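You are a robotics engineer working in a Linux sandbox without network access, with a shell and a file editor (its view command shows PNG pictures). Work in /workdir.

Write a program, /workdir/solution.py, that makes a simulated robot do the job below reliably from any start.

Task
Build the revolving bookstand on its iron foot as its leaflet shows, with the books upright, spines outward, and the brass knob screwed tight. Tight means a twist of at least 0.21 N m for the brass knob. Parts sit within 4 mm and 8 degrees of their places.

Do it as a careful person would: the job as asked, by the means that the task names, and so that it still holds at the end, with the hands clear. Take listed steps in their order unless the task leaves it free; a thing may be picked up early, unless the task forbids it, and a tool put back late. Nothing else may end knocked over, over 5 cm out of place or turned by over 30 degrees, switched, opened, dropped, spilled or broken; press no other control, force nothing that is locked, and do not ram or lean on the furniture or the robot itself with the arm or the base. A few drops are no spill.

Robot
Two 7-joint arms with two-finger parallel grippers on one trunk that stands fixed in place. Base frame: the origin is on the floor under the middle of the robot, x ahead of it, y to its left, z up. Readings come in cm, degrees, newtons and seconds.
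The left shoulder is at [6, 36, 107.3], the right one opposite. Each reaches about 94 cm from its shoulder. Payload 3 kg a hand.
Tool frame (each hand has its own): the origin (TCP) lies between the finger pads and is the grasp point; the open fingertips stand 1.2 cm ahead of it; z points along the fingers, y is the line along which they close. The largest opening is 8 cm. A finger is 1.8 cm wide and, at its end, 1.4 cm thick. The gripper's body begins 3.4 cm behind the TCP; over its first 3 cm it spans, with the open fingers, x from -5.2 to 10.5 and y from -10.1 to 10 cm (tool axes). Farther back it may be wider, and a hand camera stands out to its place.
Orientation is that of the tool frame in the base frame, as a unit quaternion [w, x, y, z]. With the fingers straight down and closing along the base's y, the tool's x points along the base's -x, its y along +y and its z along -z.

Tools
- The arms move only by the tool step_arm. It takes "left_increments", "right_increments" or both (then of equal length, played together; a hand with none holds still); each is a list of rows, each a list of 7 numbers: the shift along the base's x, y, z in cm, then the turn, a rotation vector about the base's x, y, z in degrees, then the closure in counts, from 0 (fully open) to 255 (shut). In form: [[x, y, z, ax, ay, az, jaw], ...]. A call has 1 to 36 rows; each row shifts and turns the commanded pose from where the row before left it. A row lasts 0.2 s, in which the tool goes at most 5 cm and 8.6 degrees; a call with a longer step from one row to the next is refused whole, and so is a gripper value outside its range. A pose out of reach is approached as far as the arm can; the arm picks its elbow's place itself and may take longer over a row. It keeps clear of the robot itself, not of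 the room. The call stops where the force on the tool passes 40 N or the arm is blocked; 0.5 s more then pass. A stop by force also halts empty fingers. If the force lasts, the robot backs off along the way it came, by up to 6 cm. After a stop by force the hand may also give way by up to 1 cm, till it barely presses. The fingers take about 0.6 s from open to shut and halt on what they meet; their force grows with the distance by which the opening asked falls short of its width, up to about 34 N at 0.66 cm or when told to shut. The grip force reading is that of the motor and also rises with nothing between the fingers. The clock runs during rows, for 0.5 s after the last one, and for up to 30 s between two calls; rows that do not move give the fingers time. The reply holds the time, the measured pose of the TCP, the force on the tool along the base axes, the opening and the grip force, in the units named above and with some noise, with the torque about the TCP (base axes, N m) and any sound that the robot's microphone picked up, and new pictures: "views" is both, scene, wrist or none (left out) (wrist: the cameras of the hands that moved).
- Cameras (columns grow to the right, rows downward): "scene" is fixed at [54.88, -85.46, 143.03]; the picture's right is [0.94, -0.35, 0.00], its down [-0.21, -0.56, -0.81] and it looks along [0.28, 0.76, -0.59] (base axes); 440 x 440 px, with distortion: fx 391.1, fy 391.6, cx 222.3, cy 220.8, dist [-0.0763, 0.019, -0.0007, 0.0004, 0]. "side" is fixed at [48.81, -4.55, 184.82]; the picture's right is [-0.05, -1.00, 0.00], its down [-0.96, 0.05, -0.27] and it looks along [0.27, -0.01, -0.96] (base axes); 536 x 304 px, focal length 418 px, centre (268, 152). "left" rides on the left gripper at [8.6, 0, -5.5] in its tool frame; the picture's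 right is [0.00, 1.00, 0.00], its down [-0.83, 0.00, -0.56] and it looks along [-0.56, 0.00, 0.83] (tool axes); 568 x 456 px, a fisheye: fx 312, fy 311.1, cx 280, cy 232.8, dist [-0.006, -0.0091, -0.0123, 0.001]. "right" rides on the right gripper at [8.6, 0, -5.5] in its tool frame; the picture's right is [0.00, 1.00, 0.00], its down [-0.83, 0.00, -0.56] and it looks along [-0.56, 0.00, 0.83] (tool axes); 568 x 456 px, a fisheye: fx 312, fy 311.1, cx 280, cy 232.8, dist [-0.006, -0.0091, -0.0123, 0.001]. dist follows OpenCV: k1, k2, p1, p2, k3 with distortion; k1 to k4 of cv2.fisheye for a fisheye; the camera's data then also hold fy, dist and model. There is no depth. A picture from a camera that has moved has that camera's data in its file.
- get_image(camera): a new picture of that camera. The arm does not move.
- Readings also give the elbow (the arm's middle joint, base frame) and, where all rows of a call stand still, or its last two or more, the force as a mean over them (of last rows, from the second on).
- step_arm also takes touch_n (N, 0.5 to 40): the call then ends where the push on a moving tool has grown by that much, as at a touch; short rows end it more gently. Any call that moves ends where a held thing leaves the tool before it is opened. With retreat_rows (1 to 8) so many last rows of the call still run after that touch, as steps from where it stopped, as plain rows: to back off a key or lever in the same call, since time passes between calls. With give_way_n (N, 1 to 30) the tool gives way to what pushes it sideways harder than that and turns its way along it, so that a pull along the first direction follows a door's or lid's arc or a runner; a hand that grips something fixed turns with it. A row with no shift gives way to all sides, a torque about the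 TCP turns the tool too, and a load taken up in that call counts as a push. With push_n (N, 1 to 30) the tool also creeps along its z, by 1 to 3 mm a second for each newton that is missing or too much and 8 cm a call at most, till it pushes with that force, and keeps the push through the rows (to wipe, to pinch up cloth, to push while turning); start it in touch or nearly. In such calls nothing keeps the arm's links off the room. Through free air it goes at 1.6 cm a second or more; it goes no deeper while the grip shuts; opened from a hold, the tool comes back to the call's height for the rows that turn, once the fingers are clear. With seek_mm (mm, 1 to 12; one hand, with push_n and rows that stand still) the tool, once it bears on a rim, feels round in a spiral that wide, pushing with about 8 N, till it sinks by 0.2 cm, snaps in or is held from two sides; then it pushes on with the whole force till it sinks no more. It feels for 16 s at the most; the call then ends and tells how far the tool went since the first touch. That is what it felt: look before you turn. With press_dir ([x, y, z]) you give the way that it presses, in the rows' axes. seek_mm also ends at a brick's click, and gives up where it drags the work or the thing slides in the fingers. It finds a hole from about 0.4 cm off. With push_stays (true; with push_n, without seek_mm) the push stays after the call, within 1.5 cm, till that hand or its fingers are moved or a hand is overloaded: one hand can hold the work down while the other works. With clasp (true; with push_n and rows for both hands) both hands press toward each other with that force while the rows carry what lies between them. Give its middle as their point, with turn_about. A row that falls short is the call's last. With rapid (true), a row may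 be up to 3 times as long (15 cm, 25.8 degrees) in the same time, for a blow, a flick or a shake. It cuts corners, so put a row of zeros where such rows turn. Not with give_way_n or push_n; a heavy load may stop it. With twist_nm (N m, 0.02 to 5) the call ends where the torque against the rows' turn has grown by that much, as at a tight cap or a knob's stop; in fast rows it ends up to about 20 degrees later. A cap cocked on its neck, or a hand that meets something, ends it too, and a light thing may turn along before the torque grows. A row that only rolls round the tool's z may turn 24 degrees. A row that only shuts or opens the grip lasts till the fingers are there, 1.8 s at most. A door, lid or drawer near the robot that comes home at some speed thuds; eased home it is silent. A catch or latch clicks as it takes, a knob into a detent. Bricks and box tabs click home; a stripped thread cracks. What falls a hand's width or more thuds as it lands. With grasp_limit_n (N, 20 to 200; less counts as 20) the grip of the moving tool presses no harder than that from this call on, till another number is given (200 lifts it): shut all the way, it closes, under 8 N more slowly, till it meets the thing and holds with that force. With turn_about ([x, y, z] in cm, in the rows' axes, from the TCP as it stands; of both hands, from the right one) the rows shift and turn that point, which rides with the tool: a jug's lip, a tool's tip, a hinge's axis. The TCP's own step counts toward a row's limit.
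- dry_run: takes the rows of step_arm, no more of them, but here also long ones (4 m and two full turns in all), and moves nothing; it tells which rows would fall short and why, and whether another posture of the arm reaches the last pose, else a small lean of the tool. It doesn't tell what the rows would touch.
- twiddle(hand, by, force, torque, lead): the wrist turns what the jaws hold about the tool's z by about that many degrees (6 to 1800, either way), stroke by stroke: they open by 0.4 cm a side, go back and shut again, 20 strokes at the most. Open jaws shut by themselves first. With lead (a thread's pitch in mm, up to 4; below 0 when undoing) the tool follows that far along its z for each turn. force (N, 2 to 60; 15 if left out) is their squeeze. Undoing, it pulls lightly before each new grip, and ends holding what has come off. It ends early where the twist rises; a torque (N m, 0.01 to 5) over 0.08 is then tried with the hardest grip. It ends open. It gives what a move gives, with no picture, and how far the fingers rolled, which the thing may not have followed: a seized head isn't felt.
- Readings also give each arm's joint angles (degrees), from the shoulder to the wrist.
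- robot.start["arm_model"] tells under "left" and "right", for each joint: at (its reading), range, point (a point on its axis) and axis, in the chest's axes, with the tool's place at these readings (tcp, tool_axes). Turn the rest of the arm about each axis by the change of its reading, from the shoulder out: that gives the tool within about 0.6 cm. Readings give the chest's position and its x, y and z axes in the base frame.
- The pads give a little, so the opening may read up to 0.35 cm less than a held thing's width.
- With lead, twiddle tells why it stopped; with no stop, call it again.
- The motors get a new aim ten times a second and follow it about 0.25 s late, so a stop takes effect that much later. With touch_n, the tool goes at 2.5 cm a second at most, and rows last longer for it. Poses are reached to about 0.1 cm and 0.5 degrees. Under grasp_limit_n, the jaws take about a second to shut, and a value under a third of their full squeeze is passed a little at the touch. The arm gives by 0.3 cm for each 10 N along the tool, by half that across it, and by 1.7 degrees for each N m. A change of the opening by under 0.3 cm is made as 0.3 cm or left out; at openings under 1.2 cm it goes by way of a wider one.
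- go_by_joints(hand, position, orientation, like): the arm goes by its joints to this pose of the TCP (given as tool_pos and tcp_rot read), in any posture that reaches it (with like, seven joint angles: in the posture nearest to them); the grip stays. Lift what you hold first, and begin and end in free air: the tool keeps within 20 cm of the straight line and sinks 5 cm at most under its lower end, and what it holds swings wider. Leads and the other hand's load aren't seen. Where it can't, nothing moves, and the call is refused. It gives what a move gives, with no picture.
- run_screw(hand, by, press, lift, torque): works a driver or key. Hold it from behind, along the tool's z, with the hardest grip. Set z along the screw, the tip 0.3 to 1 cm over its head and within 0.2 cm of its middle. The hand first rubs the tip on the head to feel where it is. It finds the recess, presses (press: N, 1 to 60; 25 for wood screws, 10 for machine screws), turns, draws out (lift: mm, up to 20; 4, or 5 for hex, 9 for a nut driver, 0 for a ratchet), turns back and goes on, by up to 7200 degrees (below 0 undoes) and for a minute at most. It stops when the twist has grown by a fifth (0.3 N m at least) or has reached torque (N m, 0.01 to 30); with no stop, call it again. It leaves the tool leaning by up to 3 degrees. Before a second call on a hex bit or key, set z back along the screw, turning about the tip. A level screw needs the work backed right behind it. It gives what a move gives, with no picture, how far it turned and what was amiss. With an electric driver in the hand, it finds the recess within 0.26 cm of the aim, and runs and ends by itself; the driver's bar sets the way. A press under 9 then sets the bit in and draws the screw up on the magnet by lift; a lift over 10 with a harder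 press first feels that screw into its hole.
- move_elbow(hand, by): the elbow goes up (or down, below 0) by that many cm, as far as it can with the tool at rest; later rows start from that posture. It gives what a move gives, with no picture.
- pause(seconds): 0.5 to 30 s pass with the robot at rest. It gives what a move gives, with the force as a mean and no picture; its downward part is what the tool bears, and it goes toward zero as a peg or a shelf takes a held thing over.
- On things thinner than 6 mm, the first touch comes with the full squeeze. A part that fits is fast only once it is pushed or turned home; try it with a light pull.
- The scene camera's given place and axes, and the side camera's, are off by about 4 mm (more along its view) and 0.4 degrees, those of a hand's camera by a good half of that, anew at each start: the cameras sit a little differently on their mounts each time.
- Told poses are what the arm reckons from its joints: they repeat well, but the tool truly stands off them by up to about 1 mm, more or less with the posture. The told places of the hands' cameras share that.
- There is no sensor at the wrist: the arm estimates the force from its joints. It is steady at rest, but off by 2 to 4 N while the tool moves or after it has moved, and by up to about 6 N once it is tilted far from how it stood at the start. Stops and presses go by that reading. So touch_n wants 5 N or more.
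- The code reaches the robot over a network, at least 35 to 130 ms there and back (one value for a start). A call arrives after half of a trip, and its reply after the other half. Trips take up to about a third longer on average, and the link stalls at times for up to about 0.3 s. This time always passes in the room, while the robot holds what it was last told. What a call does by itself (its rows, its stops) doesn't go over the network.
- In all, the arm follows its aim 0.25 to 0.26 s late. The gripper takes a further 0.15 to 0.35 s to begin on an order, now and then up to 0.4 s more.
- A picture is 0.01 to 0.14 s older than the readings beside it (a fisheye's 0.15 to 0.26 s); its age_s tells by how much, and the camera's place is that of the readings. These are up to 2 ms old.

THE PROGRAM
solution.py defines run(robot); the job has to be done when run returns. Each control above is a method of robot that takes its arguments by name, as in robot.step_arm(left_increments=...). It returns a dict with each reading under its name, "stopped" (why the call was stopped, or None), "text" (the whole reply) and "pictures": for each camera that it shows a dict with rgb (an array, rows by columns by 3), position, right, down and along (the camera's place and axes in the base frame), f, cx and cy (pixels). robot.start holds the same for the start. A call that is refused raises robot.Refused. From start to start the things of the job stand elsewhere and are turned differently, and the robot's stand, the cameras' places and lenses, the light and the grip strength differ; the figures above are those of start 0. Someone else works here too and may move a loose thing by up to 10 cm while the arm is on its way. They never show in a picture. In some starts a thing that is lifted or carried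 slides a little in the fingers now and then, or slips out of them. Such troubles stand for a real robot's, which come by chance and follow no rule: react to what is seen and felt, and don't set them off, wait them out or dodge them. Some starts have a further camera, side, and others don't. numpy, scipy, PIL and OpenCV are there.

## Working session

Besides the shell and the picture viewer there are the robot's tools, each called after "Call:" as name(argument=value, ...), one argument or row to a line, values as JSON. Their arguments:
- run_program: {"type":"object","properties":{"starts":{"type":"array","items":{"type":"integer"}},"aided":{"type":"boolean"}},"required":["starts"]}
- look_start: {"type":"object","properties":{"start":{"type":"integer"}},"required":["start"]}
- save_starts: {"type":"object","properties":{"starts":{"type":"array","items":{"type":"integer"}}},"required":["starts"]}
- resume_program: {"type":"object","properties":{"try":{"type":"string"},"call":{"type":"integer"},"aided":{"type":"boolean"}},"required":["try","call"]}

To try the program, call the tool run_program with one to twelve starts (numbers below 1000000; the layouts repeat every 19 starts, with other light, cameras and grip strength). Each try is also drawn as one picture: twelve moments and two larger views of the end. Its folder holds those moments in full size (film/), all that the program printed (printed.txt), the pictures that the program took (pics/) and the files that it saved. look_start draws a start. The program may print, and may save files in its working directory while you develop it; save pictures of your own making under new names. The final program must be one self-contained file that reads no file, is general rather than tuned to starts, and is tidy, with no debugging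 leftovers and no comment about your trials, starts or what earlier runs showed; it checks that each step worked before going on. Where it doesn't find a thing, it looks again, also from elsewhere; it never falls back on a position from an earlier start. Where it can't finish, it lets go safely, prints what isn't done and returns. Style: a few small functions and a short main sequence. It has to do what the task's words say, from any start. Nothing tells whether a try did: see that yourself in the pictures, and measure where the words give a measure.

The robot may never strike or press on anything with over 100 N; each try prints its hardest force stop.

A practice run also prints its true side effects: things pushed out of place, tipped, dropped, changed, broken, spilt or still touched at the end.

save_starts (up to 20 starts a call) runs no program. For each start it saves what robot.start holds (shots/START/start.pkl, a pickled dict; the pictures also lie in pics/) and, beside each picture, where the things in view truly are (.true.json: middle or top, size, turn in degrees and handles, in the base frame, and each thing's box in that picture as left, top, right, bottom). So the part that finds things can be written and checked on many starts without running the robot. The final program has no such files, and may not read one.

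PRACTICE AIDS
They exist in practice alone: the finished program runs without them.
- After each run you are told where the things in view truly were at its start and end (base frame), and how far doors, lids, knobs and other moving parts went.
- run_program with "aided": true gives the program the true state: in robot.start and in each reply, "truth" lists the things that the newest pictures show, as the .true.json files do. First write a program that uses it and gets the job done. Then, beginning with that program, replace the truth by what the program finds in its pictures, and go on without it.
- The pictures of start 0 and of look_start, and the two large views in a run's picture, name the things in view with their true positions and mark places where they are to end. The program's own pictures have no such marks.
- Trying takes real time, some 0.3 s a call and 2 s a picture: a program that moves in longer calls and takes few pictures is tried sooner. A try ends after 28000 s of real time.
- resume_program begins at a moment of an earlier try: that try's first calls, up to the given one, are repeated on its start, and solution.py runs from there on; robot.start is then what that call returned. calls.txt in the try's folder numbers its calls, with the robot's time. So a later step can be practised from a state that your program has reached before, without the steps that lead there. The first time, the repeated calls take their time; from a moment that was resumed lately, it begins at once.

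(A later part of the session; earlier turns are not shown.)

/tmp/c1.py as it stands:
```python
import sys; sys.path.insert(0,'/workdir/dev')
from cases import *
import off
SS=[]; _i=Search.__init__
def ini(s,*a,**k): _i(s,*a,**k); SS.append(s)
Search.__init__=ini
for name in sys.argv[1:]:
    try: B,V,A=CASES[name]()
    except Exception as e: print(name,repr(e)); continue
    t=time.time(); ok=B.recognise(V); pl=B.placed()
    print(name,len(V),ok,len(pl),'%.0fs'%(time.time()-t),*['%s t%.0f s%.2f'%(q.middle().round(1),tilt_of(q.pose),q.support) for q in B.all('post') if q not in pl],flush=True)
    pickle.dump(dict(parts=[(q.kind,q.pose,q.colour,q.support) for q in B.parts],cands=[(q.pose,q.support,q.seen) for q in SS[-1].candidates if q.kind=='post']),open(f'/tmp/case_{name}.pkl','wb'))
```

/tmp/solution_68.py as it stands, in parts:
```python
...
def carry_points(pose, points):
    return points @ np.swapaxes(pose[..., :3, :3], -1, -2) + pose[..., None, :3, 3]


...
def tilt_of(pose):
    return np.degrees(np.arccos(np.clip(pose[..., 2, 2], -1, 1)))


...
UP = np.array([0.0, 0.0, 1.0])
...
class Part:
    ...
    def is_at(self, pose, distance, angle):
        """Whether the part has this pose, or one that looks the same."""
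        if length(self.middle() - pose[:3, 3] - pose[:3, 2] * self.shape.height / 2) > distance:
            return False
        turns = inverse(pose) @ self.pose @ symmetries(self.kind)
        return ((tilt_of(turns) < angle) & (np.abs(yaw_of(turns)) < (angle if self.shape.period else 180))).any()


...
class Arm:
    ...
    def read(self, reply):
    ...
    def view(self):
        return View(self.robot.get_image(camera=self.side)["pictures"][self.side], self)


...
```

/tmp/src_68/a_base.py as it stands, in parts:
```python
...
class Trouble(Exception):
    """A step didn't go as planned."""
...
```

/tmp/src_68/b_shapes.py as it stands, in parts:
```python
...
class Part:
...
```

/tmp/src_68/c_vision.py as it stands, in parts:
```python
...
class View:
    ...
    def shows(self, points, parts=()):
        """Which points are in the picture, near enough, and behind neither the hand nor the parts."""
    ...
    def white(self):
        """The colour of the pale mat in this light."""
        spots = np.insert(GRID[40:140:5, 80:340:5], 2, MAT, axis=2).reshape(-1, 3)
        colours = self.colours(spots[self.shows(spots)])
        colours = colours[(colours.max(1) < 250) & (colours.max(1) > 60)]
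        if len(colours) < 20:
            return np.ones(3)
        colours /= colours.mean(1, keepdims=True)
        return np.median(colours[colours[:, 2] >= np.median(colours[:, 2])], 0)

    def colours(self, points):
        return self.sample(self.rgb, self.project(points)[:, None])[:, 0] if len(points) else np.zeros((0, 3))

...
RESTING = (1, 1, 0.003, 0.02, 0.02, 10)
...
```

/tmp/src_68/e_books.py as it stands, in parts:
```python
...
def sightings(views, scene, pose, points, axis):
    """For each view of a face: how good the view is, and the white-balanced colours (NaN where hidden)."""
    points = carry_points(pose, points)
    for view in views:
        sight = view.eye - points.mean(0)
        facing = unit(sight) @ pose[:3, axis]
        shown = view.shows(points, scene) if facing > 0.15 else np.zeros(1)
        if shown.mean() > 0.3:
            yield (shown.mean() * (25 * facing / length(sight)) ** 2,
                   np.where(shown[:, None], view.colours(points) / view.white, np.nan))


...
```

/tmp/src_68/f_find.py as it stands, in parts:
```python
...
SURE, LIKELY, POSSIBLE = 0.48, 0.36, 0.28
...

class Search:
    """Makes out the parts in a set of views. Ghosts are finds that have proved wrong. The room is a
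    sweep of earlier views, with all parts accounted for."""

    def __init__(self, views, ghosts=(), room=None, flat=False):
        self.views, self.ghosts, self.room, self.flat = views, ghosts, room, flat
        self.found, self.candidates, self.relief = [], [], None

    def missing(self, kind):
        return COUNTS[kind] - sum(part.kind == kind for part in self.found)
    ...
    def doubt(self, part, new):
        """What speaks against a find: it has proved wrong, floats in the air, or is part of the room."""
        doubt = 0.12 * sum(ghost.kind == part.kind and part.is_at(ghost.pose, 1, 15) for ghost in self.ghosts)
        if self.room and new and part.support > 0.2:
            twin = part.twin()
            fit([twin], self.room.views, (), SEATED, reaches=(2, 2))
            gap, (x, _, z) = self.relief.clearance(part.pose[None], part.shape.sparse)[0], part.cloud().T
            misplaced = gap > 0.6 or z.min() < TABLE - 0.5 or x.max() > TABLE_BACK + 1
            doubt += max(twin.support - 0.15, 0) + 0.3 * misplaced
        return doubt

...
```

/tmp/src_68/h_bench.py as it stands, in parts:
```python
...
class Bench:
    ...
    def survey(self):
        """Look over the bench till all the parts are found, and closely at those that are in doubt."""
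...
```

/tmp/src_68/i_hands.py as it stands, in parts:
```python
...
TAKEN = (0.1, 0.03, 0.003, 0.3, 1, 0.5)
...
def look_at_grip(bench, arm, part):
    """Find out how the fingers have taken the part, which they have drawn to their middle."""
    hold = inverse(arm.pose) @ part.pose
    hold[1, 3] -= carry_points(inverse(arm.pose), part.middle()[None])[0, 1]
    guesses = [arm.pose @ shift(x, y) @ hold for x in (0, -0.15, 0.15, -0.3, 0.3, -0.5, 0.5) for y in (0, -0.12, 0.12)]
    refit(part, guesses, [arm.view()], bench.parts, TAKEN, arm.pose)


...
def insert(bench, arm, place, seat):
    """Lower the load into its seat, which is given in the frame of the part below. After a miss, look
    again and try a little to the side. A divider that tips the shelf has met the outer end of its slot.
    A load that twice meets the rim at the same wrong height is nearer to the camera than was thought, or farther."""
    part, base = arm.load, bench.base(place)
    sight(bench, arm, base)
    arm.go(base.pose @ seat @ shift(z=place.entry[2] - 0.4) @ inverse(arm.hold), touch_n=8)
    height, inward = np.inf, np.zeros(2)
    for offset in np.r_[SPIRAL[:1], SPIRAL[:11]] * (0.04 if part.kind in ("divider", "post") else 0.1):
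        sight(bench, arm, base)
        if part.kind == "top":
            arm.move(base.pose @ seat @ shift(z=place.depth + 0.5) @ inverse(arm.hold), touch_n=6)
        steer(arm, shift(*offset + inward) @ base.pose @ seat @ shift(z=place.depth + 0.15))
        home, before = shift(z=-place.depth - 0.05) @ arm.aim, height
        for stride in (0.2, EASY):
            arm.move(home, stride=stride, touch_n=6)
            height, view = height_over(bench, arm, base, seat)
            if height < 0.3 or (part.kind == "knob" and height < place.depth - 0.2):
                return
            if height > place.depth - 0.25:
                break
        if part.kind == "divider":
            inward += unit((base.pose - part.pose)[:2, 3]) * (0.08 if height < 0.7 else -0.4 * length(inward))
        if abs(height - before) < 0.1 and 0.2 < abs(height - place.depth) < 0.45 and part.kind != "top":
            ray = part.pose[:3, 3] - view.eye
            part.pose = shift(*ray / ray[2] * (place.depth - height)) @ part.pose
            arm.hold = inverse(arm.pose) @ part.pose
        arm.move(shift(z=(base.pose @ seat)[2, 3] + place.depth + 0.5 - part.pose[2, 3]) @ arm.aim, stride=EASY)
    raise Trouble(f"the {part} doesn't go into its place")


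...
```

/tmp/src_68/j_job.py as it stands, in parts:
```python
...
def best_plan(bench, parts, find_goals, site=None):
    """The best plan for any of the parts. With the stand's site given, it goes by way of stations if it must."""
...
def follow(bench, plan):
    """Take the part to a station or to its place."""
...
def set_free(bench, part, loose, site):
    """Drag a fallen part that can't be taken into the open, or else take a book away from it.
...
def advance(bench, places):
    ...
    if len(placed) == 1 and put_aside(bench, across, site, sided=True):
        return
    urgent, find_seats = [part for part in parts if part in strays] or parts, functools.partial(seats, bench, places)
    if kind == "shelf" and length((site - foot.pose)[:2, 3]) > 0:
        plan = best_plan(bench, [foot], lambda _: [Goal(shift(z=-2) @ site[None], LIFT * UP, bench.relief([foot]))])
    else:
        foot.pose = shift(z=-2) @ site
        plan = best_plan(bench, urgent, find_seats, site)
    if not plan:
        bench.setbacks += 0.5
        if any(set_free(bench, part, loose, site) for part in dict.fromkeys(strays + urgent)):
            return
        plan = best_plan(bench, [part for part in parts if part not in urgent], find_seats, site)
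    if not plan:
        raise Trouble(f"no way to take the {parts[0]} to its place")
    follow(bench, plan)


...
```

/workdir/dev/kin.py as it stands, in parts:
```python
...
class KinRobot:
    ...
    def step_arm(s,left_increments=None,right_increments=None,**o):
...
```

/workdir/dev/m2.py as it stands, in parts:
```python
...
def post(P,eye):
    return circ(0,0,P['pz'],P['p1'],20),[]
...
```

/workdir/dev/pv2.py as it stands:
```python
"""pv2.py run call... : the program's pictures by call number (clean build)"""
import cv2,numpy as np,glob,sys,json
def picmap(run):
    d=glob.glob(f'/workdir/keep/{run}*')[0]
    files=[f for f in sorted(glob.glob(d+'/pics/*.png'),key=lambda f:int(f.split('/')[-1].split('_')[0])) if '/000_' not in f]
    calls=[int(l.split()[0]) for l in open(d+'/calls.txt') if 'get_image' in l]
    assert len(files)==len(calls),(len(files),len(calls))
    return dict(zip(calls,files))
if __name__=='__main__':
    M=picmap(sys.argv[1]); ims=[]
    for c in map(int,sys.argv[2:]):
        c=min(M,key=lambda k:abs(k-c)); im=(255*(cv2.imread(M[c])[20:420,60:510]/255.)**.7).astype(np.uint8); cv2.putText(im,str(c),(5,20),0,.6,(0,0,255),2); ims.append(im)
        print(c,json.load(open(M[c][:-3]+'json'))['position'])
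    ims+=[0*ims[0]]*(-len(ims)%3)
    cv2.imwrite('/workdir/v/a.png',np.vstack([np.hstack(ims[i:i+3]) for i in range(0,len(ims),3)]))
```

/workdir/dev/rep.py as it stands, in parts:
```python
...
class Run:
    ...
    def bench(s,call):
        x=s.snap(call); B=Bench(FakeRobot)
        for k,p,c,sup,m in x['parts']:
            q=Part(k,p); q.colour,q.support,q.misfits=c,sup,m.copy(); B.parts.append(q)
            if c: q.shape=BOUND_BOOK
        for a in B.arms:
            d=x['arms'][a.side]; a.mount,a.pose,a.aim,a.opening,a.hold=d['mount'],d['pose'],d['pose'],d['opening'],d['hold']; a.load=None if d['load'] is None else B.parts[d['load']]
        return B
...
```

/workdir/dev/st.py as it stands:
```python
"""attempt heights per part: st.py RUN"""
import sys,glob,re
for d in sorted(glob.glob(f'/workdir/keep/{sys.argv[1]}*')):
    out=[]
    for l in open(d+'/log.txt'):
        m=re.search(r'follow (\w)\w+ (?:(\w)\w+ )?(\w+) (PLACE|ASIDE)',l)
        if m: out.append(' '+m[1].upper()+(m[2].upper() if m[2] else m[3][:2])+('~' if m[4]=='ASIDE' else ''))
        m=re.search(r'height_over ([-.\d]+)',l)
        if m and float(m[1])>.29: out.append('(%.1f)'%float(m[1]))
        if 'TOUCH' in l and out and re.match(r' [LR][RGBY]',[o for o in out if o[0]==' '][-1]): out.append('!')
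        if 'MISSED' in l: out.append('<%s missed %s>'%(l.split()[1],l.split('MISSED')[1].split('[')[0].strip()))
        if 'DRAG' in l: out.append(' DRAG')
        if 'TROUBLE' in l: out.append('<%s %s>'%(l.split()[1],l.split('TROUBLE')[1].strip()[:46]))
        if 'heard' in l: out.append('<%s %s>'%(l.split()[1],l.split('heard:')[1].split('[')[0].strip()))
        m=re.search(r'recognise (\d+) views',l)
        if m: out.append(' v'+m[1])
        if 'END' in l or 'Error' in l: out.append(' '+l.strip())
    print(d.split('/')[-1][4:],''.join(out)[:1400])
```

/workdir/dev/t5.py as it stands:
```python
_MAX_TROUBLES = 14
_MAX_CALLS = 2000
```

```bash
cd /workdir; for r in 054 055 056 058 064 065 066 067; do python3 dev/st.py $r | sed -E 's/ [LR](R|G|B|Y|sh|to|kn|fo)~?!*//g' | cut -c1-260; done; sed -n 60,159p src/d_arm.py
```

```text
start85  v12 Ldi Ldi Ldi(0.8) Ldi Rpo Rpo Rpo Rpo v12(0.8) v12 1377 c666 END cpu 85 pics 173
start86  v12<c54 the blue book slipped out of the fingers> v12<c93 the blue book slipped out of the fingers> v12 Ldi Ldi Ldi(0.9)(0.9)(0.9)(1.0) Ldi Rpo(1.0) Rpo Rpo<c455 the post doesn't seem to sit in its place> v12 Rpo<c494 the post slipped out of the finge
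start87  v12<c66 the fingers missed the knob> v12 Ldi Ldi Ldi Ldi Rpo Rpo Rpo Rpo v12(0.8) v12 1461 c701 END cpu 101 pics 184
start88  v12 Ldi(1.0) Ldi(1.0) Ldi Ldi Rpo Rpo Rpo Rpo v12<c622 the fingers met something on their way to the > v12<c658 the fingers missed the knob> v12(0.7) v12 1512 c746 END cpu 97 pics 201
start89  v12<c72 the foot slipped out of the fingers> v12 Ldi Ldi Ldi(0.5)(0.5)(0.5)(0.5)(0.3)(0.3)(1.1) Ldi(0.5)(0.5)(0.5)(0.5)(1.1)(1.1)(1.1)(1.1) Rpo Rpo Rpo Rpo v12(1.3)(1.3)(1.3)(1.3)(1.3)(1.3)(1.3)(1.3)(1.3)(1.3)<c823 the knob doesn't go into its place> 
start90  v12 Ldi Ldi Ldi Ldi Rpo Rpo Rpo Rpo v12(1.8)(1.9)(1.8)(1.8)(1.8)(1.8)(1.8)(2.0)(1.8)(2.2)<c654 the top doesn't go into its place> v12 v57 v69 v81 v85 Lpo~ DRAG<c957 the left hand didn't get through (stopped in r> v12 v65 v77 v81 v85 Rpo~<c1244 the rig
start90  v12 Ldi Ldi Ldi Ldi Rpo Rpo Rpo Rpo v12(0.8) v12 1415 c658 END cpu 85 pics 171
start91  v12 v16<c70 the red book slipped out of the fingers> v12 v16 Ldi Ldi Ldi(1.0)<c309 the divider doesn't seem to sit in its place> v12 v16 Ldi(0.9)<c383 the divider doesn't seem to sit in its place> v12 v16 Rpo Rpo Rpo Rpo<c606 the red book slipped out 
start92  v12 Ldi Ldi Ldi Ldi Rpo Rpo Rpo Rpo(0.6) v12(0.8) v12 1369 c667 END cpu 81 pics 172
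start93  v12 Ldi Ldi Ldi Ldi Rpo Rpo Rpo Rpo v12(0.8) v12 1464 c677 END cpu 86 pics 175
start94  v12 v16 v20<c162 the right hand didn't get through (stopped in >! v12 v20 v24 Ldi Ldi Ldi(0.4)(0.3)(0.3)(0.3)(0.6)(0.6)(0.6)(0.6)(0.9)(0.9)(0.8)(0.9) Ldi<c402 the divider slipped out of the fingers> v12 v20 v27 Ldi~ Ldi Rpo Rpo Rpo Rpo<c882 the yellow
start95  v12 v16<c82 the shelf isn't where it was expected> v12 v16 Ldi Ldi Ldi(1.3)(0.4)(0.4)(0.4)(0.4)(0.4)(0.4)(0.4)(0.5)(0.4)(0.4)(1.2)(0.4)(0.4)(0.6)(0.4)(1.4)(1.4)(1.0)<c323 the divider doesn't go into its place> v12 v16 Ldi Ldi<c431 the divider doesn't 
start100  v12 Ldi<c189 the divider slipped out of the fingers> v12
start101  v12
start102  v12 Ldi Ldi Ldi Ldi Rpo Rpo Rpo Rpo v12(0.8) v12 1595 c666 END cpu 248 pics 197
start103  v12<c55 the foot slipped out of the fingers> v12 Ldi Ldi Ldi Ldi<c264 the divider slipped out of the fingers> v12 Ldi<c303 the divider slipped out of the fingers> v12 v17 v21 Ldi<c358 the fingers missed the divider> v12 v17 v28 v40<c450 can't find a 
start104  v12 Ldi Ldi Ldi Ldi Rpo Rpo Rpo Rpo v12(1.4)(0.9) v12 1815 c689 END cpu 252 pics 199
start105  v12 Ldi(1.0) Ldi Ldi Ldi Rpo Rpo Rpo Rpo v12(0.8) v12 1772 c706 END cpu 266 pics 204
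start96  v12<c154 the blue book slipped out of the fingers> v12 v17 Ldi<c242 the divider slipped out of the fingers> v12 v20 Ldi Ldi Ldi Ldi~<c366 the divider slipped out of the fingers> v12 v20<c429 the left hand didn't get through (stopped in r><c433 the lef
start97  v12 Ldi Ldi Ldi Ldi Rpo Rpo Rpo Rpo v12(0.8) v12 1841 c681 END cpu 239 pics 192
start98  v12<c72 the foot slipped out of the fingers> v12 Ldi Ldi Ldi Ldi Rpo<c279 the post slipped out of the fingers> v12 Rpo Rpo Rpo Rpo<c434 the blue book slipped out of the fingers> v12 v16<c597 the green book slipped out of the fingers> v12 v12(0.8) v12 
start99  v12 Ldi Ldi Ldi Ldi<c237 the divider slipped out of the fingers> v12
start100  v12<c136 the blue book slipped out of the fingers> v12<c177 thud><c177 the green book slipped out of the fingers> v12 v16 v20 Ldi Ldi<c330 the divider slipped out of the fingers> v12 v20 Ldi Ldi<c413 the divider slipped out of the fingers> v12 v16 Ld
start101  v12 Ldi Ldi Ldi Ldi Rpo Rpo Rpo Rpo v12(1.2)(1.2)(1.2)(1.2)(1.2)(0.8) v12 1443 c678 END cpu 109 pics 197
start103  v12 Ldi Ldi Ldi Ldi Rpo Rpo Rpo Rpo v12(0.8) v12 1374 c653 END cpu 109 pics 192
start106  v12 Ldi Ldi Ldi Ldi Rpo(1.2)(1.1)<c279 the post doesn't seem to sit in its place> v12 Rpo Rpo<c353 the post doesn't seem to sit in its place> v12 Rpo(0.7)<c414 the post doesn't seem to sit in its place> v12 v12(0.8) v12 1634 c789 END cpu 162 pics 239
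start99  v12 Ldi Ldi Ldi<c212 the divider slipped out of the fingers> v12 Ldi Ldi Rpo Rpo Rpo Rpo v12<c684 the right hand didn't get through (stopped in ><c692 thud, thud> v12 v24 v36 v48<c801 can't find a loose knob> v12 v24 v36 v48<c908 can't find a loose kn
start103  DRAG DRAG DRAG v12 v16<c84 the red book doesn't seem to sit in its place> v12 v16<c131 the red book doesn't seem to sit in its place> v12 v16 DRAG v12 v16 DRAG v12 v12(0.9) v12 1994 c456 END cpu 157 pics 150
start107  v12<c87 the shelf isn't where it was expected> v12 Ldi Ldi Ldi Ldi Rpo Rpo Rpo Rpo v12(0.8) v12 1496 c725 END cpu 144 pics 211
start108  v12 Ldi Ldi Ldi Ldi Rpo Rpo Rpo Rpo v12(0.7) v12 1476 c692 END cpu 127 pics 197
start109  v12<c87 the shelf isn't where it was expected> v12 Ldi Ldi Ldi Ldi Rpo Rpo Rpo Rpo v12(0.8) v12 1549 c714 END cpu 148 pics 211
start110  v12 v16<c180 the blue book slipped out of the fingers> v12 v16 Ldi Ldi Ldi Ldi Rpo(0.8)(0.8)(0.8) Rpo Rpo Rpo<c590 the green book slipped out of the fingers> v12 v16<c696 the yellow book slipped out of the fingers> v12 v16 v12 v16(0.7) v12 2019 c888 
start111  v12 Ldi Ldi Ldi Ldi Rpo Rpo Rpo Rpo v12(0.8) v12 1443 c705 END cpu 129 pics 202
start112  v12 Ldi Ldi Ldi Ldi Rpo Rpo Rpo Rpo<c575 the fingers missed the yellow book> v12 v12(1.2)(0.8) v12 1633 c766 END cpu 159 pics 222
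start113  v12 v16 Ldi Ldi Ldi<c212 the divider slipped out of the fingers> v12 v20 Ldi Ldi~<c285 the left hand didn't get through (stopped in r><c289 the left hand didn't get through (stopped in r> v12 v20 Ldi~<c340 the left hand didn't get through (out of rea
start114  v12 v16 Ldi Ldi Ldi Ldi Rpo Rpo Rpo Rpo<c467 the green book slipped out of the fingers> v12 v16<c544 the yellow book slipped out of the fingers> v12 v16 v12 v16<c714 the knob slipped out of the fingers> v12(0.8) v12 1831 c805 END cpu 249 pics 247
start115  v12 Ldi Ldi Ldi Ldi Rpo Rpo Rpo Rpo v12(1.2)(0.8) v12 1424 c680 END cpu 135 pics 199
start116  v12 Ldi Ldi Ldi Ldi Rpo Rpo Rpo Rpo<c512 the yellow book slipped out of the fingers> v12 v12(0.8) v12 1544 c732 END cpu 148 pics 212
start113  Ldi~ Ldi~ Ldi Rpo Rpo Rpo Rpo<c316 the green book doesn't seem to sit in its plac> v12 v16 v12 v16(1.0) v12 1841 c538 END cpu 122 pics 151

    def keeps_elbow_in(self, poses):
        """Whether the forearm needn't turn over, and the elbow, in line with the fingers, misses the wall shelf."""
        (wrist, forearm, _), fingers = self.links(poses), poses[..., :3, 2]
        way, span = unit(wrist), length(wrist)
        cosine = np.minimum((span ** 2 + self.UPPER ** 2 - self.FORE ** 2) / (2 * span * self.UPPER), 1)
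        swung = unit(dot(fingers, way)[..., None] * way - fingers)
        elbow_y = self.shoulder[1] + self.UPPER * (cosine * way[..., 1] + np.sqrt(1 - cosine ** 2) * swung[..., 1])
        return (dot(way, forearm - fingers) > -0.03) & (elbow_y < WALL_SHELF - 12)

    def reaches(self, poses, reserve=0.7):
        span, bend, roll = self.posture(poses)
        (low, high), spare = self.roll_range, 8 + 2 * np.maximum(32 - bend, 0)
        return ((span < self.UPPER + self.FORE - reserve) & (bend > 14) & self.keeps_elbow_in(poses)
                & (roll > low + spare) & (roll < high - spare))

    def strain(self, poses):
        """What speaks against poses on the other arm's side, with the wrist out among the furniture,
        or with the fingers nearly as flat as the forearm."""
        wrist, forearm, _ = self.links(poses)
        outside = np.abs(self.shoulder[1] + wrist[..., 1] - np.mean(TABLE_SIDES)) - np.ptp(TABLE_SIDES) / 2 + 4
        flat = 0.27 - dot(unit(forearm * forearm[..., 2:] - UP), poses[..., :3, 2])
        return np.maximum([-self.sign * poses[..., 1, 3] / 15, 1.2 * outside, 20 * flat], 0).sum(0)

    def drawn_in(self, poses):
        """The poses, those that are too far away shifted towards the shoulder."""
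        poses = poses.copy()
        for _ in range(2):
            wrist = self.links(poses)[0]
            excess = np.maximum(length(wrist) + 0.35 - self.UPPER - self.FORE, 0)
            poses[:, :2, 3] -= unit(wrist[:, :2]) * excess[:, None]
        return poses

    def coordinates(self, pose):
        """Position, lean and yaw of a hand pose, the yaw unwound as the wrist has to take it."""
        upright, (x, y, _) = pose @ FINGERS_DOWN, pose[:3, 3] - self.shoulder
        rolls = np.array([self.posture(pose)[2], np.mean(self.roll_range)])
        rolled, middle = np.degrees(np.arctan2(y, x)) + self.sign * rolls
        rough = rolled if abs(wrap(yaw_of(upright) - rolled)) < 90 else middle
        lean = unit(np.cross(UP, upright[:3, 2]))[:2] * tilt_of(upright)
        return np.r_[pose[:3, 3], lean, rough + wrap(yaw_of(upright) - rough)]

    def between(self, start, end, stride=2.5, pace=7.5):
        """Poses from start to end, a row apart."""
        first, last = self.coordinates(start), self.coordinates(end)
        if length((last - first)[:2]) < 8 and abs(wrap(last[5] - first[5])) < 35:
            last[5] = first[5] + wrap(last[5] - first[5])
        count = int(np.ceil(max(length((last - first)[:3]) / stride, length((last - first)[3:]) / pace, 1)))
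        steps = np.linspace(first, last, count + 1)[1:]
        leans = Rotation.from_rotvec(steps[:, 3:] * [1, 1, 0], degrees=True)
        poses = np.tile(np.eye(4), (count, 1, 1))
        poses[:, :3, :3] = (leans * Rotation.from_rotvec(steps[:, 3:] * UP, degrees=True)).as_matrix()
        poses[:, :3, 3] = steps[:, :3]
        return poses @ FINGERS_DOWN

    def rows(self, legs, stride, pace):
        rows, last = [], self.aim
        for leg in legs:
            poses = np.reshape(leg, (-1, 4, 4))
            for waypoint in [*poses, poses[-1]]:
                for pose in self.between(last, waypoint, stride, pace):
                    rows.append([*map(float, step_between(last, pose)), self.jaw])
                    last = pose
        return rows, last

    def move(self, *legs, stride=3.5, pace=7.5, **options):
        """Go along the legs, each one pose or several, with a short halt after each; stride and pace
        are a row's longest shift and turn. Tells whether the hand got to the end."""
        rows, end = self.rows(legs or [self.aim], stride, pace)
        for first in range(0, len(rows), 36):
            self.read(self.robot.step_arm(**{self.side + "_increments": rows[first:first + 36]}, **options))
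            if self.stopped:
                break
        off = length(step_between(self.pose, end).reshape(2, 3))
        self.aim = self.pose if self.stopped or (off > (0.12, 0.7)).any() else end
        if self.load and self.opening < 0.3:
            lost, self.load = self.load, None
            raise Slip(lost)
        return not self.stopped and (off < (0.7, 3)).all()

    def go(self, *legs, **options):
        if not self.move(*legs, **options):
            raise Blocked(f"the {self.side} hand didn't get through ({self.stopped})")

    def fold(self, pose):
        """Go to a pose near the shoulder by the joints, which brings the elbow back over the shoulder."""
        x, y, z, w = Rotation.from_matrix(pose[:3, :3]).as_quat().tolist()
        try:
            self.read(self.robot.go_by_joints(hand=self.side, position=pose[:3, 3].tolist(),
                                              orientation=[w, x, y, z], like=[-16, -18, 0, 140, 0, 58, -16]))
            self.aim = self.pose
        except self.robot.Refused:
            self.go(pose)

    def grip(self, opening):
        self.jaw = int(np.clip(round(255 * (1 - opening / 8)), 0, 255))
        self.move()

    def view(self):
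        return View(self.robot.get_image(camera=self.side)["pictures"][self.side], self)
```

```bash
cd /workdir; sed -n 365,400p runs/069_start126/calls.txt | awk '{printf "%s:%s:%s  ",$1,$2,substr($4,1,1)}'; echo; python3 dev/pv2.py 069_start126 339 345 347 351 354 358
```

```text
365:676.2:s  366:678.2:s  367:678.3:g  368:679.8:s  369:680.8:s  370:681.8:s  371:688.0:s  372:690.0:s  373:691.8:s  374:693.2:s  375:693.3:g  376:695.1:s  377:697.3:s  378:699.3:s  379:702.7:s  380:704.9:s  381:706.9:s  382:707.0:g  383:708.8:s  384:714.2:s  385:715.2:s  386:715.3:g  387:718.2:s  388:719.6:s  389:719.7:g  390:721.3:s  391:721.4:g  392:729.1:s  393:731.1:s  394:731.2:g  395:732.7:s  396:733.7:s  397:734.7:s  398:735.7:s  399:741.5:s  400:743.5:s  
339 [69.69, -16.78, 93.16]
345 [69.77, -16.69, 92.63]
347 [69.66, -16.71, 93.26]
351 [68.76, -16.7, 91.97]
354 [68.72, -16.72, 95.52]
358 [61.92, -11.62, 90.85]
```

View /workdir/v/a.png

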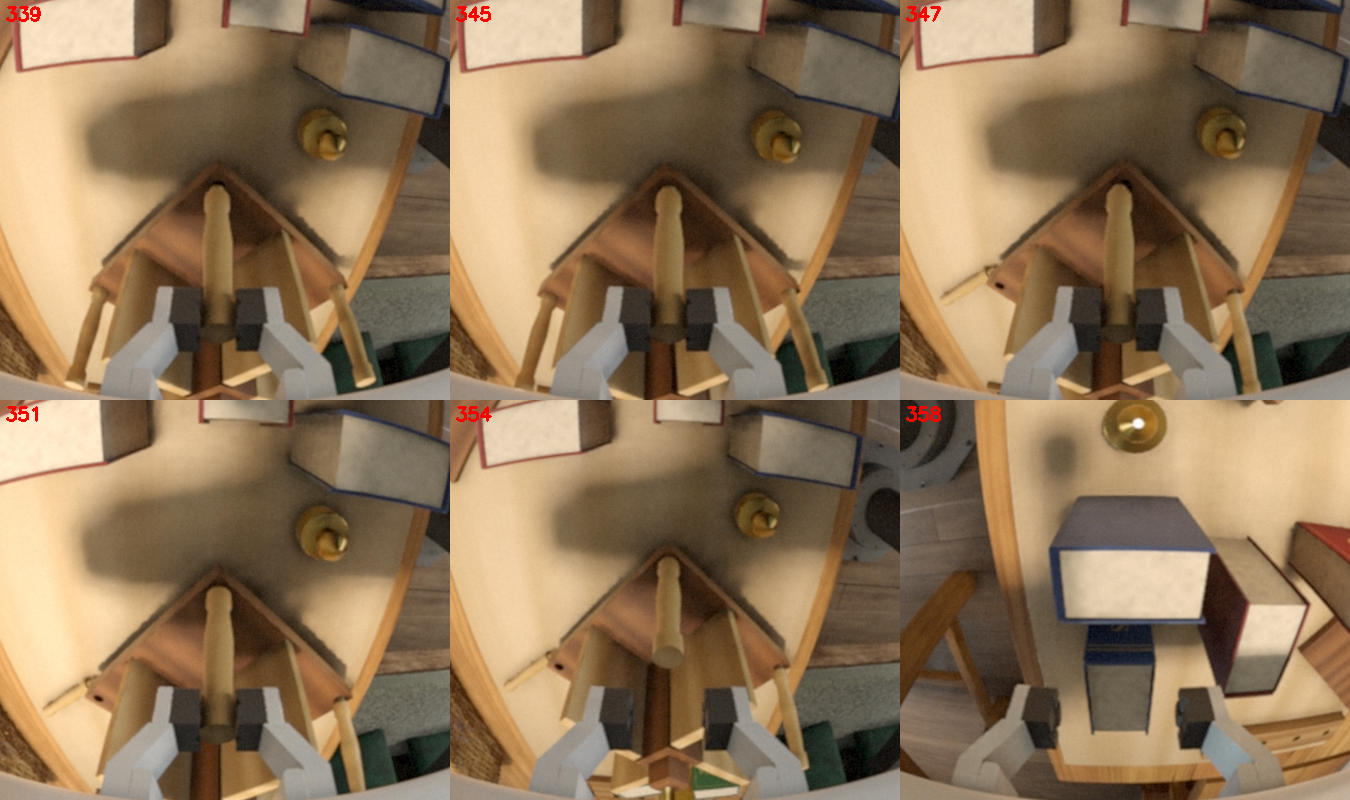

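```bash
cd /workdir
cat > dev/lift.sh <<'E'
cat > /workdir/solution.py <<F
def run(robot):
    r = robot.pause(seconds=0.5) if $3 else robot.start
    print(r.get("right_tool_pos"), r.get("right_ft_force"))
    r = robot.step_arm(right_increments=[[0, 0, $1, 0, 0, 0, 255]] * $2 + [[0, 0, 0, 0, 0, 0, 255]], views="wrist")
    print(r["right_tool_pos"], r["right_ft_force"])
    robot.pause(seconds=1)
F
E
sh dev/lift.sh 0.093 7 0
```

```text
(no output)
```

Call:
resume_program(
  try="069_start126",
  call=345,
)

```text
start 126: the program ran to its end; ended at 645 s after 2 calls; force stops 0; side effects: case post is still touched; picture: runs/070_start126/film.png
truly, at the start (base frame, cm): iron foot middle [83.0, 0.1, 77.4], turned 0.0 degrees; turning shelf middle [80.0, 18.9, 81.6], turned -88.0 degrees; divider panel middle [72.6, 33.4, 79.8], turned -90.0 degrees; divider panel middle [76.9, 33.4, 79.8], turned -90.0 degrees; divider panel middle [81.2, 33.4, 79.8], turned -90.0 degrees; divider panel middle [85.5, 33.3, 79.8], turned -90.0 degrees; corner post middle [72.0, -38.1, 80.1], turned -90.0 degrees; corner post middle [76.3, -38.1, 80.1], turned -90.0 degrees; corner post middle [80.6, -38.1, 80.1], turned -90.0 degrees; corner post middle [84.9, -38.2, 80.1], turned -90.0 degrees; red miniature book middle [60.6, 3.3, 78.7], turned 131.0 degrees; red miniature book middle [68.0, -19.8, 78.7], turned 0.0 degrees; blue miniature book middle [62.2, -16.5, 78.7], turned -90.0 degrees; blue miniature book middle [63.2, 33.5, 78.7], turned 10.0 degrees; yellow miniature book middle [67.9, 8.9, 78.7], turned -43.0 degrees; yellow miniature book middle [65.6, -30.8, 78.7], turned -176.0 degrees
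truly, at the end (base frame, cm): iron foot middle [68.5, 1.1, 77.4], turned -109.0 degrees; turning shelf middle [68.5, 1.2, 83.6], turned 136.0 degrees; divider panel middle [70.9, 5.1, 82.0], turned 45.0 degrees; divider panel middle [64.6, 3.5, 82.0], turned -44.0 degrees; divider panel middle [72.5, -1.1, 82.0], turned -44.0 degrees; divider panel middle [66.2, -2.8, 82.0], turned 45.0 degrees; corner post middle [82.8, 5.1, 75.6], turned -52.0 degrees; corner post middle [69.1, -8.2, 83.5], turned -176.0 degrees; corner post middle [59.0, 2.2, 82.4], turned 33.0 degrees; corner post middle [62.5, 13.8, 75.6], turned 86.0 degrees; red miniature book middle [75.3, -17.3, 78.7], turned 91.0 degrees; red miniature book middle [68.0, -19.8, 78.7], turned 0.0 degrees; blue miniature book middle [62.2, -16.5, 78.7], turned -90.0 degrees; blue miniature book middle [61.8, -22.5, 78.7], turned 180.0 degrees; yellow miniature book middle [66.5, 25.3, 78.7], turned 121.0 degrees; yellow miniature book middle [63.6, 32.5, 78.7], turned 149.0 degrees
[69.26, -8.18, 87.23] [-1.2, -0.3, -1.2]
[69.14, -8.2, 87.87] [-1.2, -0.5, -3.3]
```

```bash
cd /workdir; sh dev/lift.sh 0.03 21 0
```

```text
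(no output)
```

Call:
resume_program(
  try="069_start126",
  call=345,
)

```text
start 126: the program ran to its end; ended at 648 s after 2 calls; force stops 0; side effects: case post is still touched; picture: runs/071_start126/film.png
truly, at the start (base frame, cm): iron foot middle [83.0, 0.1, 77.4], turned 0.0 degrees; turning shelf middle [80.0, 18.9, 81.6], turned -88.0 degrees; divider panel middle [72.6, 33.4, 79.8], turned -90.0 degrees; divider panel middle [76.9, 33.4, 79.8], turned -90.0 degrees; divider panel middle [81.2, 33.4, 79.8], turned -90.0 degrees; divider panel middle [85.5, 33.3, 79.8], turned -90.0 degrees; corner post middle [72.0, -38.1, 80.1], turned -90.0 degrees; corner post middle [76.3, -38.1, 80.1], turned -90.0 degrees; corner post middle [80.6, -38.1, 80.1], turned -90.0 degrees; corner post middle [84.9, -38.2, 80.1], turned -90.0 degrees; red miniature book middle [60.6, 3.3, 78.7], turned 131.0 degrees; red miniature book middle [68.0, -19.8, 78.7], turned 0.0 degrees; blue miniature book middle [62.2, -16.5, 78.7], turned -90.0 degrees; blue miniature book middle [63.2, 33.5, 78.7], turned 10.0 degrees; yellow miniature book middle [67.9, 8.9, 78.7], turned -43.0 degrees; yellow miniature book middle [65.6, -30.8, 78.7], turned -176.0 degrees
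truly, at the end (base frame, cm): iron foot middle [68.5, 1.1, 77.4], turned -109.0 degrees; turning shelf middle [68.5, 1.1, 83.6], turned 139.0 degrees; divider panel middle [70.7, 5.2, 82.0], turned 49.0 degrees; divider panel middle [64.7, 3.5, 82.1], turned -41.0 degrees; divider panel middle [72.6, -1.0, 82.0], turned -41.0 degrees; divider panel middle [66.7, -3.1, 82.1], turned 49.0 degrees; corner post middle [83.8, 7.1, 75.6], turned -45.0 degrees; corner post middle [69.2, -8.2, 83.5], turned -175.0 degrees; corner post middle [59.2, 0.6, 82.1], turned 39.0 degrees; corner post middle [72.6, 14.3, 75.6], turned -65.0 degrees; red miniature book middle [75.3, -17.3, 78.7], turned 91.0 degrees; red miniature book middle [68.0, -19.8, 78.7], turned 0.0 degrees; blue miniature book middle [62.2, -16.5, 78.7], turned -90.0 degrees; blue miniature book middle [61.8, -22.5, 78.7], turned 180.0 degrees; yellow miniature book middle [66.5, 25.3, 78.7], turned 121.0 degrees; yellow miniature book middle [63.6, 32.5, 78.7], turned 149.0 degrees
[69.27, -8.18, 87.22] [-1.2, -0.3, -1.2]
[69.2, -8.19, 87.85] [-0.4, -0.1, -2.2]
```

```bash
cd /workdir; cat > solution.py <<'F'
def run(robot):
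    def show(r):
        T = r.get("truth") or []
        print(r["right_tool_pos"], r["right_ft_force"], [(t["name"].split()[1][:2], [round(x, 2) for x in t["centre"]]) for t in T if "post" in t["name"] or "shelf" in t["name"]])
    show(robot.step_arm(right_increments=[[0, 0, 0, 0, 0, 0, 255]] * 3, views="scene"))
    for _ in range(8):
        show(robot.step_arm(right_increments=[[0, 0, 0.04, 0, 0, 0, 255]] * 2, views="scene"))
F
```

```text
(no output)
```

Call:
resume_program(
  try="069_start126",
  call=345,
  aided=true,
)

```text
start 126: the program ran to its end; ended at 650 s after 9 calls; force stops 0; side effects: case post is still touched; picture: runs/072_start126/film.png
truly, at the start (base frame, cm): iron foot middle [83.0, 0.1, 77.4], turned 0.0 degrees; turning shelf middle [80.0, 18.9, 81.6], turned -88.0 degrees; divider panel middle [72.6, 33.4, 79.8], turned -90.0 degrees; divider panel middle [76.9, 33.4, 79.8], turned -90.0 degrees; divider panel middle [81.2, 33.4, 79.8], turned -90.0 degrees; divider panel middle [85.5, 33.3, 79.8], turned -90.0 degrees; corner post middle [72.0, -38.1, 80.1], turned -90.0 degrees; corner post middle [76.3, -38.1, 80.1], turned -90.0 degrees; corner post middle [80.6, -38.1, 80.1], turned -90.0 degrees; corner post middle [84.9, -38.2, 80.1], turned -90.0 degrees; red miniature book middle [60.6, 3.3, 78.7], turned 131.0 degrees; red miniature book middle [68.0, -19.8, 78.7], turned 0.0 degrees; blue miniature book middle [62.2, -16.5, 78.7], turned -90.0 degrees; blue miniature book middle [63.2, 33.5, 78.7], turned 10.0 degrees; yellow miniature book middle [67.9, 8.9, 78.7], turned -43.0 degrees; yellow miniature book middle [65.6, -30.8, 78.7], turned -176.0 degrees
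truly, at the end (base frame, cm): iron foot middle [68.5, 1.1, 77.4], turned -109.0 degrees; turning shelf middle [68.5, 1.2, 83.6], turned 139.0 degrees; divider panel middle [70.6, 5.3, 82.0], turned 49.0 degrees; divider panel middle [64.5, 3.2, 82.0], turned -41.0 degrees; divider panel middle [72.6, -0.9, 82.0], turned -41.0 degrees; divider panel middle [66.4, -2.9, 82.0], turned 49.0 degrees; corner post middle [81.9, -2.0, 75.6], turned -132.0 degrees; corner post middle [69.1, -8.2, 83.6], turned -175.0 degrees; corner post middle [58.7, -6.2, 75.5], turned 54.0 degrees; corner post middle [72.6, 13.9, 75.6], turned -62.0 degrees; red miniature book middle [75.3, -17.3, 78.7], turned 91.0 degrees; red miniature book middle [68.0, -19.8, 78.7], turned 0.0 degrees; blue miniature book middle [62.2, -16.5, 78.7], turned -90.0 degrees; blue miniature book middle [61.8, -22.5, 78.7], turned 180.0 degrees; yellow miniature book middle [66.5, 25.3, 78.7], turned 121.0 degrees; yellow miniature book middle [63.6, 32.5, 78.7], turned 149.0 degrees
[69.17, -8.24, 87.24] [-0.5, 0.1, -1.7] [('sh', [68.5, 1.0, 83.6]), ('po', [77.9, 1.7, 82.1]), ('po', [69.1, -8.2, 82.9]), ('po', [59.3, 0.5, 82.1]), ('po', [72.5, 12.6, 77.2])]
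[69.18, -8.22, 87.32] [-0.8, -0.2, -2.2] [('sh', [68.6, 1.1, 83.6]), ('po', [77.9, 1.4, 82.1]), ('po', [69.1, -8.2, 83.0]), ('po', [59.2, 0.7, 82.1]), ('po', [72.9, 12.9, 77.2])]
[69.16, -8.23, 87.43] [-1.2, 0.0, -2.5] [('sh', [68.6, 1.1, 83.6]), ('po', [78.3, 1.8, 82.1]), ('po', [69.1, -8.2, 83.1]), ('po', [60.9, -4.2, 78.0]), ('po', [72.9, 13.3, 76.8])]
[69.17, -8.23, 87.54] [-1.1, 0.2, -2.7] [('sh', [68.5, 1.2, 83.6]), ('po', [81.9, -2.0, 75.6]), ('po', [69.1, -8.2, 83.2]), ('po', [58.7, -6.2, 75.5]), ('po', [72.6, 13.9, 75.6])]
[69.17, -8.23, 87.52] [-1.0, 0.2, -2.8] [('sh', [68.5, 1.2, 83.6]), ('po', [81.9, -2.0, 75.6]), ('po', [69.1, -8.2, 83.2]), ('po', [58.7, -6.2, 75.5]), ('po', [72.6, 13.9, 75.6])]
[69.16, -8.24, 87.63] [-0.8, 0.2, -2.7] [('sh', [68.5, 1.2, 83.6]), ('po', [81.9, -2.0, 75.6]), ('po', [69.1, -8.2, 83.3]), ('po', [58.7, -6.2, 75.5]), ('po', [72.6, 13.9, 75.6])]
[69.19, -8.22, 87.74] [-0.7, 0.1, -2.9] [('sh', [68.5, 1.2, 83.6]), ('po', [81.9, -2.0, 75.6]), ('po', [69.1, -8.2, 83.4]), ('po', [58.7, -6.2, 75.5]), ('po', [72.6, 13.9, 75.6])]
[69.18, -8.21, 87.83] [-0.7, 0.2, -3.2] [('sh', [68.5, 1.2, 83.6]), ('po', [81.9, -2.0, 75.6]), ('po', [69.1, -8.2, 83.5]), ('po', [58.7, -6.2, 75.5]), ('po', [72.6, 13.9, 75.6])]
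[69.15, -8.22, 87.93] [-0.3, 0.3, -3.5] [('sh', [68.5, 1.2, 83.6]), ('po', [81.9, -2.0, 75.6]), ('po', [69.1, -8.2, 83.6]), ('po', [58.7, -6.2, 75.5]), ('po', [72.6, 13.9, 75.6])]
```

```bash
cd /workdir; cp dev/solution_68.py solution.py
python3 - <<'E'
import re
def sub(f,a,b):
    s=open(f).read(); assert s.count(a)==1,(f,a); open(f,'w').write(s.replace(a,b))
sub('src/c_vision.py','''            return np.ones(3)
        colours /= colours.mean(1, keepdims=True)
        return np.median(colours[colours[:, 2] >= np.median(colours[:, 2])], 0)
''','''            return np.full(3, 170.0)
        levels = colours.mean(1, keepdims=True)
        tints = colours / levels
        palest = tints[:, 2] >= np.median(tints[:, 2])
        return np.median(tints[palest], 0) * np.median(levels[palest])
''')
sub('src/e_books.py','view.colours(points) / view.white, np.nan','view.colours(points) / view.white * view.white.mean(), np.nan')
sub('src/f_find.py','''class Search:
''','''def pale_share(post, views, scene):
    """How much of a lying post is seen to be nearly as pale as the mat; less where little of it shows."""
    points = carry_points(post.pose, np.linspace(1.2, 9.8, 10)[:, None] * UP)
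    levels = np.vstack([view.colours(points[view.shows(points, scene)]) / view.white for view in views]).mean(1)
    return np.sum(levels > 0.5) / (len(levels) + 15)


class Search:
''')
sub('src/f_find.py','''        """What speaks against a find: it has proved wrong, floats in the air, or is part of the room."""
        doubt = 0.12 * sum(ghost.kind == part.kind and part.is_at(ghost.pose, 1, 15) for ghost in self.ghosts)
''','''        """What speaks against a find: it has proved wrong, is a shadow, floats in the air, or is part of the room."""
        doubt = 0.12 * sum(ghost.kind == part.kind and part.is_at(ghost.pose, 1, 15) for ghost in self.ghosts)
        if part.kind == "post" and tilt_of(part.pose) > 60:
            doubt += max(0.2 - 0.5 * pale_share(part, self.views, self.found), 0)
''')
sub('src/i_hands.py','TAKEN, arm.pose)','TAKEN, arm.pose, 0.1)')
E
sh dev/build.sh /tmp/new.py; head -20 dev/off.py; cat dev/build.sh
```

```text
"""offline helpers"""
import sys,os,glob,json,pickle,subprocess,time
sys.path.insert(0,'/workdir/dev')
subprocess.run(['/workdir/dev/build.sh','/tmp/lib_%d.py'%os.getpid()]); exec(compile(open('/tmp/lib_%d.py'%os.getpid()).read(),'/tmp/lib_%d.py'%os.getpid(),'exec'))
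from cam import loadpic
from mont import mont
np.set_printoptions(precision=2,suppress=True,linewidth=160)
class FakeRobot:
    start=pickle.load(open('/workdir/shots/0/start.pkl','rb'))
def _camtool():
    p=FakeRobot.start['pictures']['left']; a=Arm(FakeRobot,'left'); return inverse(a.pose)@View(p,a).told
CAMTOOL=_camtool()
def loadviews(files,opening=8,arms=None):
    arms=arms or {s:Arm(FakeRobot,s) for s in('left','right')}; V=[]
    for f in files:
        a=arms['left' if 'left' in os.path.basename(f) else 'right']; p=loadpic(f); a.opening=opening
        v=View(p,a); v.hand=v.told@inverse(CAMTOOL); v.file=f; V.append(v)
    return V,arms
def survey_files(n): return [f for f in sorted(glob.glob(f'/workdir/runs/0[12][90]_start{38+n%19}/pics/*.png')) if '/000_' not in f]
def truth(n):
#!/bin/sh
# usage: dev/build.sh out [extra files]
out=$1; shift; cd /workdir; cat src/[a-z]_*.py "$@" > $out
```

```bash
cd /workdir; python3 - <<'E'
def sub(f,a,b):
    s=open(f).read(); assert s.count(a)==1,(f,a); open(f,'w').write(s.replace(a,b))
sub('src/j_job.py','''    if not plan:
        bench.setbacks += 0.5
        if any(set_free(bench, part, loose, site) for part in dict.fromkeys(strays + urgent)):
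            return
        plan = best_plan(bench, [part for part in parts if part not in urgent], find_seats, site)
    if not plan:
        raise Trouble(f"no way to take the {parts[0]} to its place")
    follow(bench, plan)
''','''    others = [part for part in parts if part not in urgent]
    if not plan:
        bench.setbacks += 0.5
        if any(set_free(bench, part, loose, site) for part in dict.fromkeys(strays + urgent)):
            return
        plan = best_plan(bench, others, find_seats, site)
    if plan:
        follow(bench, plan)
    elif not any(set_free(bench, part, loose, site) for part in others):
        bench.ghosts += [Part(kind, part.pose) for part in parts if part.support < SURE]
        raise Trouble(f"no way to take the {parts[0]} to its place")
''')
sub('src/i_hands.py','''    A load that twice meets the rim at the same wrong height is nearer to the camera than was thought, or farther."""
''','''    A load that twice meets the rim at the same wrong height is nearer to the camera than was thought, or farther.
    A post that has missed may have jolted the others out, which calls for a new survey."""
''')
sub('src/i_hands.py','''        if part.kind == "divider":
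            inward +=''','''        bench.surveyed &= part.kind != "post"
        if part.kind == "divider":
            inward +=''')
E
(OMP_NUM_THREADS=1 python3 /tmp/c1.py 126a 126b 121a 121b 121c 77 > /tmp/o1 2>&1 &  OMP_NUM_THREADS=1 python3 /tmp/c1.py 83 84 86 90 1 19 > /tmp/o2 2>&1; wait); cat /tmp/o1 /tmp/o2 | cut -c1-200
```

```text
126a 12 True 9 73s [62.5 13.8 75.4] t91 s0.44 [83.1  4.8 74.6] t81 s0.44
126b 12 True 9 74s [62.5 13.7 75.3] t91 s0.43 [73.1 -4.4 79. ] t2 s0.41
121a 12 True 8 56s [ 78.3 -20.1  75.7] t93 s0.47
121b 12 True 8 53s [ 85.9 -12.8  75. ] t84 s0.46
121c 12 True 8 56s [ 85.5 -12.7  75.4] t90 s0.47
77 12 False 6 43s [73.4 -0.7 75.7] t93 s0.51 [88.9 36.1 74.4] t94 s0.48
83 12 True 7 25s [ 73.4 -42.   80.1] t0 s0.60 [ 80.8 -36.   76.4] t91 s0.50
84 12 True 7 27s [ 71.7 -23.4  79.6] t9 s0.61 [ 69.8 -10.7  75.6] t91 s0.66
86 12 True 8 48s [ 75.  -29.2  76.5] t92 s0.48
90 12 True 13 110s [81.  14.4 75.6] t89 s0.44 [70.7 12.9 75.6] t91 s0.45
1 11 True 5 53s [101.  -40.   79.9] t157 s0.56 [ 70.2 -21.6  75.6] t91 s0.47 [ 63.8 -19.2  74.6] t83 s0.42 [70.8  3.  75.5] t90 s0.43
19 11 False 5 51s [ 85.7 -37.   75.3] t89 s0.52 [ 73.7 -37.6  76.4] t101 s0.52 [ 89.7 -55.7  74.4] t91 s0.44
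```

```bash
cd /workdir; cat > dev/t23.py <<'E'
_refit0 = refit
def refit(part, guesses, views, scene, play=RESTING, frame=None, bias=0.03):
    return _refit0(part, guesses, views, scene, play, frame, 0.03 if play is TAKEN and _S["call"] < 346 else bias)
E
sh dev/build.sh solution.py dev/log.py dev/t5.py dev/t23.py; python3 -m py_compile solution.py
```

```text
(no output)
```

Call:
run_program(
  starts=[126],
)

```text
start 126: the program ran to its end; ended at 1724 s after 831 calls; force stops 0; side effects: none; picture: runs/073_start126/film.png
truly, at the start (base frame, cm): iron foot middle [83.0, 0.1, 77.4], turned 0.0 degrees; turning shelf middle [80.0, 18.9, 81.6], turned -88.0 degrees; divider panel middle [72.6, 33.4, 79.8], turned -90.0 degrees; divider panel middle [76.9, 33.4, 79.8], turned -90.0 degrees; divider panel middle [81.2, 33.4, 79.8], turned -90.0 degrees; divider panel middle [85.5, 33.3, 79.8], turned -90.0 degrees; corner post middle [72.0, -38.1, 80.1], turned -90.0 degrees; corner post middle [76.3, -38.1, 80.1], turned -90.0 degrees; corner post middle [80.6, -38.1, 80.1], turned -90.0 degrees; corner post middle [84.9, -38.2, 80.1], turned -90.0 degrees; red miniature book middle [60.6, 3.3, 78.7], turned 131.0 degrees; red miniature book middle [68.0, -19.8, 78.7], turned 0.0 degrees; blue miniature book middle [62.2, -16.5, 78.7], turned -90.0 degrees; blue miniature book middle [63.2, 33.5, 78.7], turned 10.0 degrees; yellow miniature book middle [67.9, 8.9, 78.7], turned -43.0 degrees; yellow miniature book middle [65.6, -30.8, 78.7], turned -176.0 degrees
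truly, at the end (base frame, cm): iron foot middle [68.4, 1.0, 77.4], turned -68.0 degrees; turning shelf middle [68.3, 1.0, 83.6], turned 135.0 degrees; divider panel middle [70.7, 4.9, 82.0], turned 46.0 degrees; divider panel middle [64.4, 3.3, 82.0], turned 135.0 degrees; divider panel middle [72.3, -1.4, 82.0], turned -44.0 degrees; divider panel middle [66.0, -2.9, 82.0], turned 45.0 degrees; corner post middle [77.6, 1.0, 82.1], turned -149.0 degrees; corner post middle [68.4, -8.3, 82.1], turned -59.0 degrees; corner post middle [59.0, 1.0, 82.1], turned 166.0 degrees; corner post middle [68.3, 10.3, 82.1], turned 1.0 degrees; red miniature book middle [64.4, -1.7, 82.1], turned -43.0 degrees; red miniature book middle [62.3, 0.7, 82.1], turned -45.0 degrees; blue miniature book middle [68.5, -5.1, 82.1], turned 46.0 degrees; blue miniature book middle [70.8, -2.9, 82.1], turned 45.0 degrees; yellow miniature book middle [74.4, 1.2, 82.1], turned 135.0 degrees; yellow miniature book middle [72.1, 3.5, 82.1], turned 136.0 degrees
the divider slipped out of the fingers
the red book slipped out of the fingers
the green book slipped out of the fingers
Done.
```

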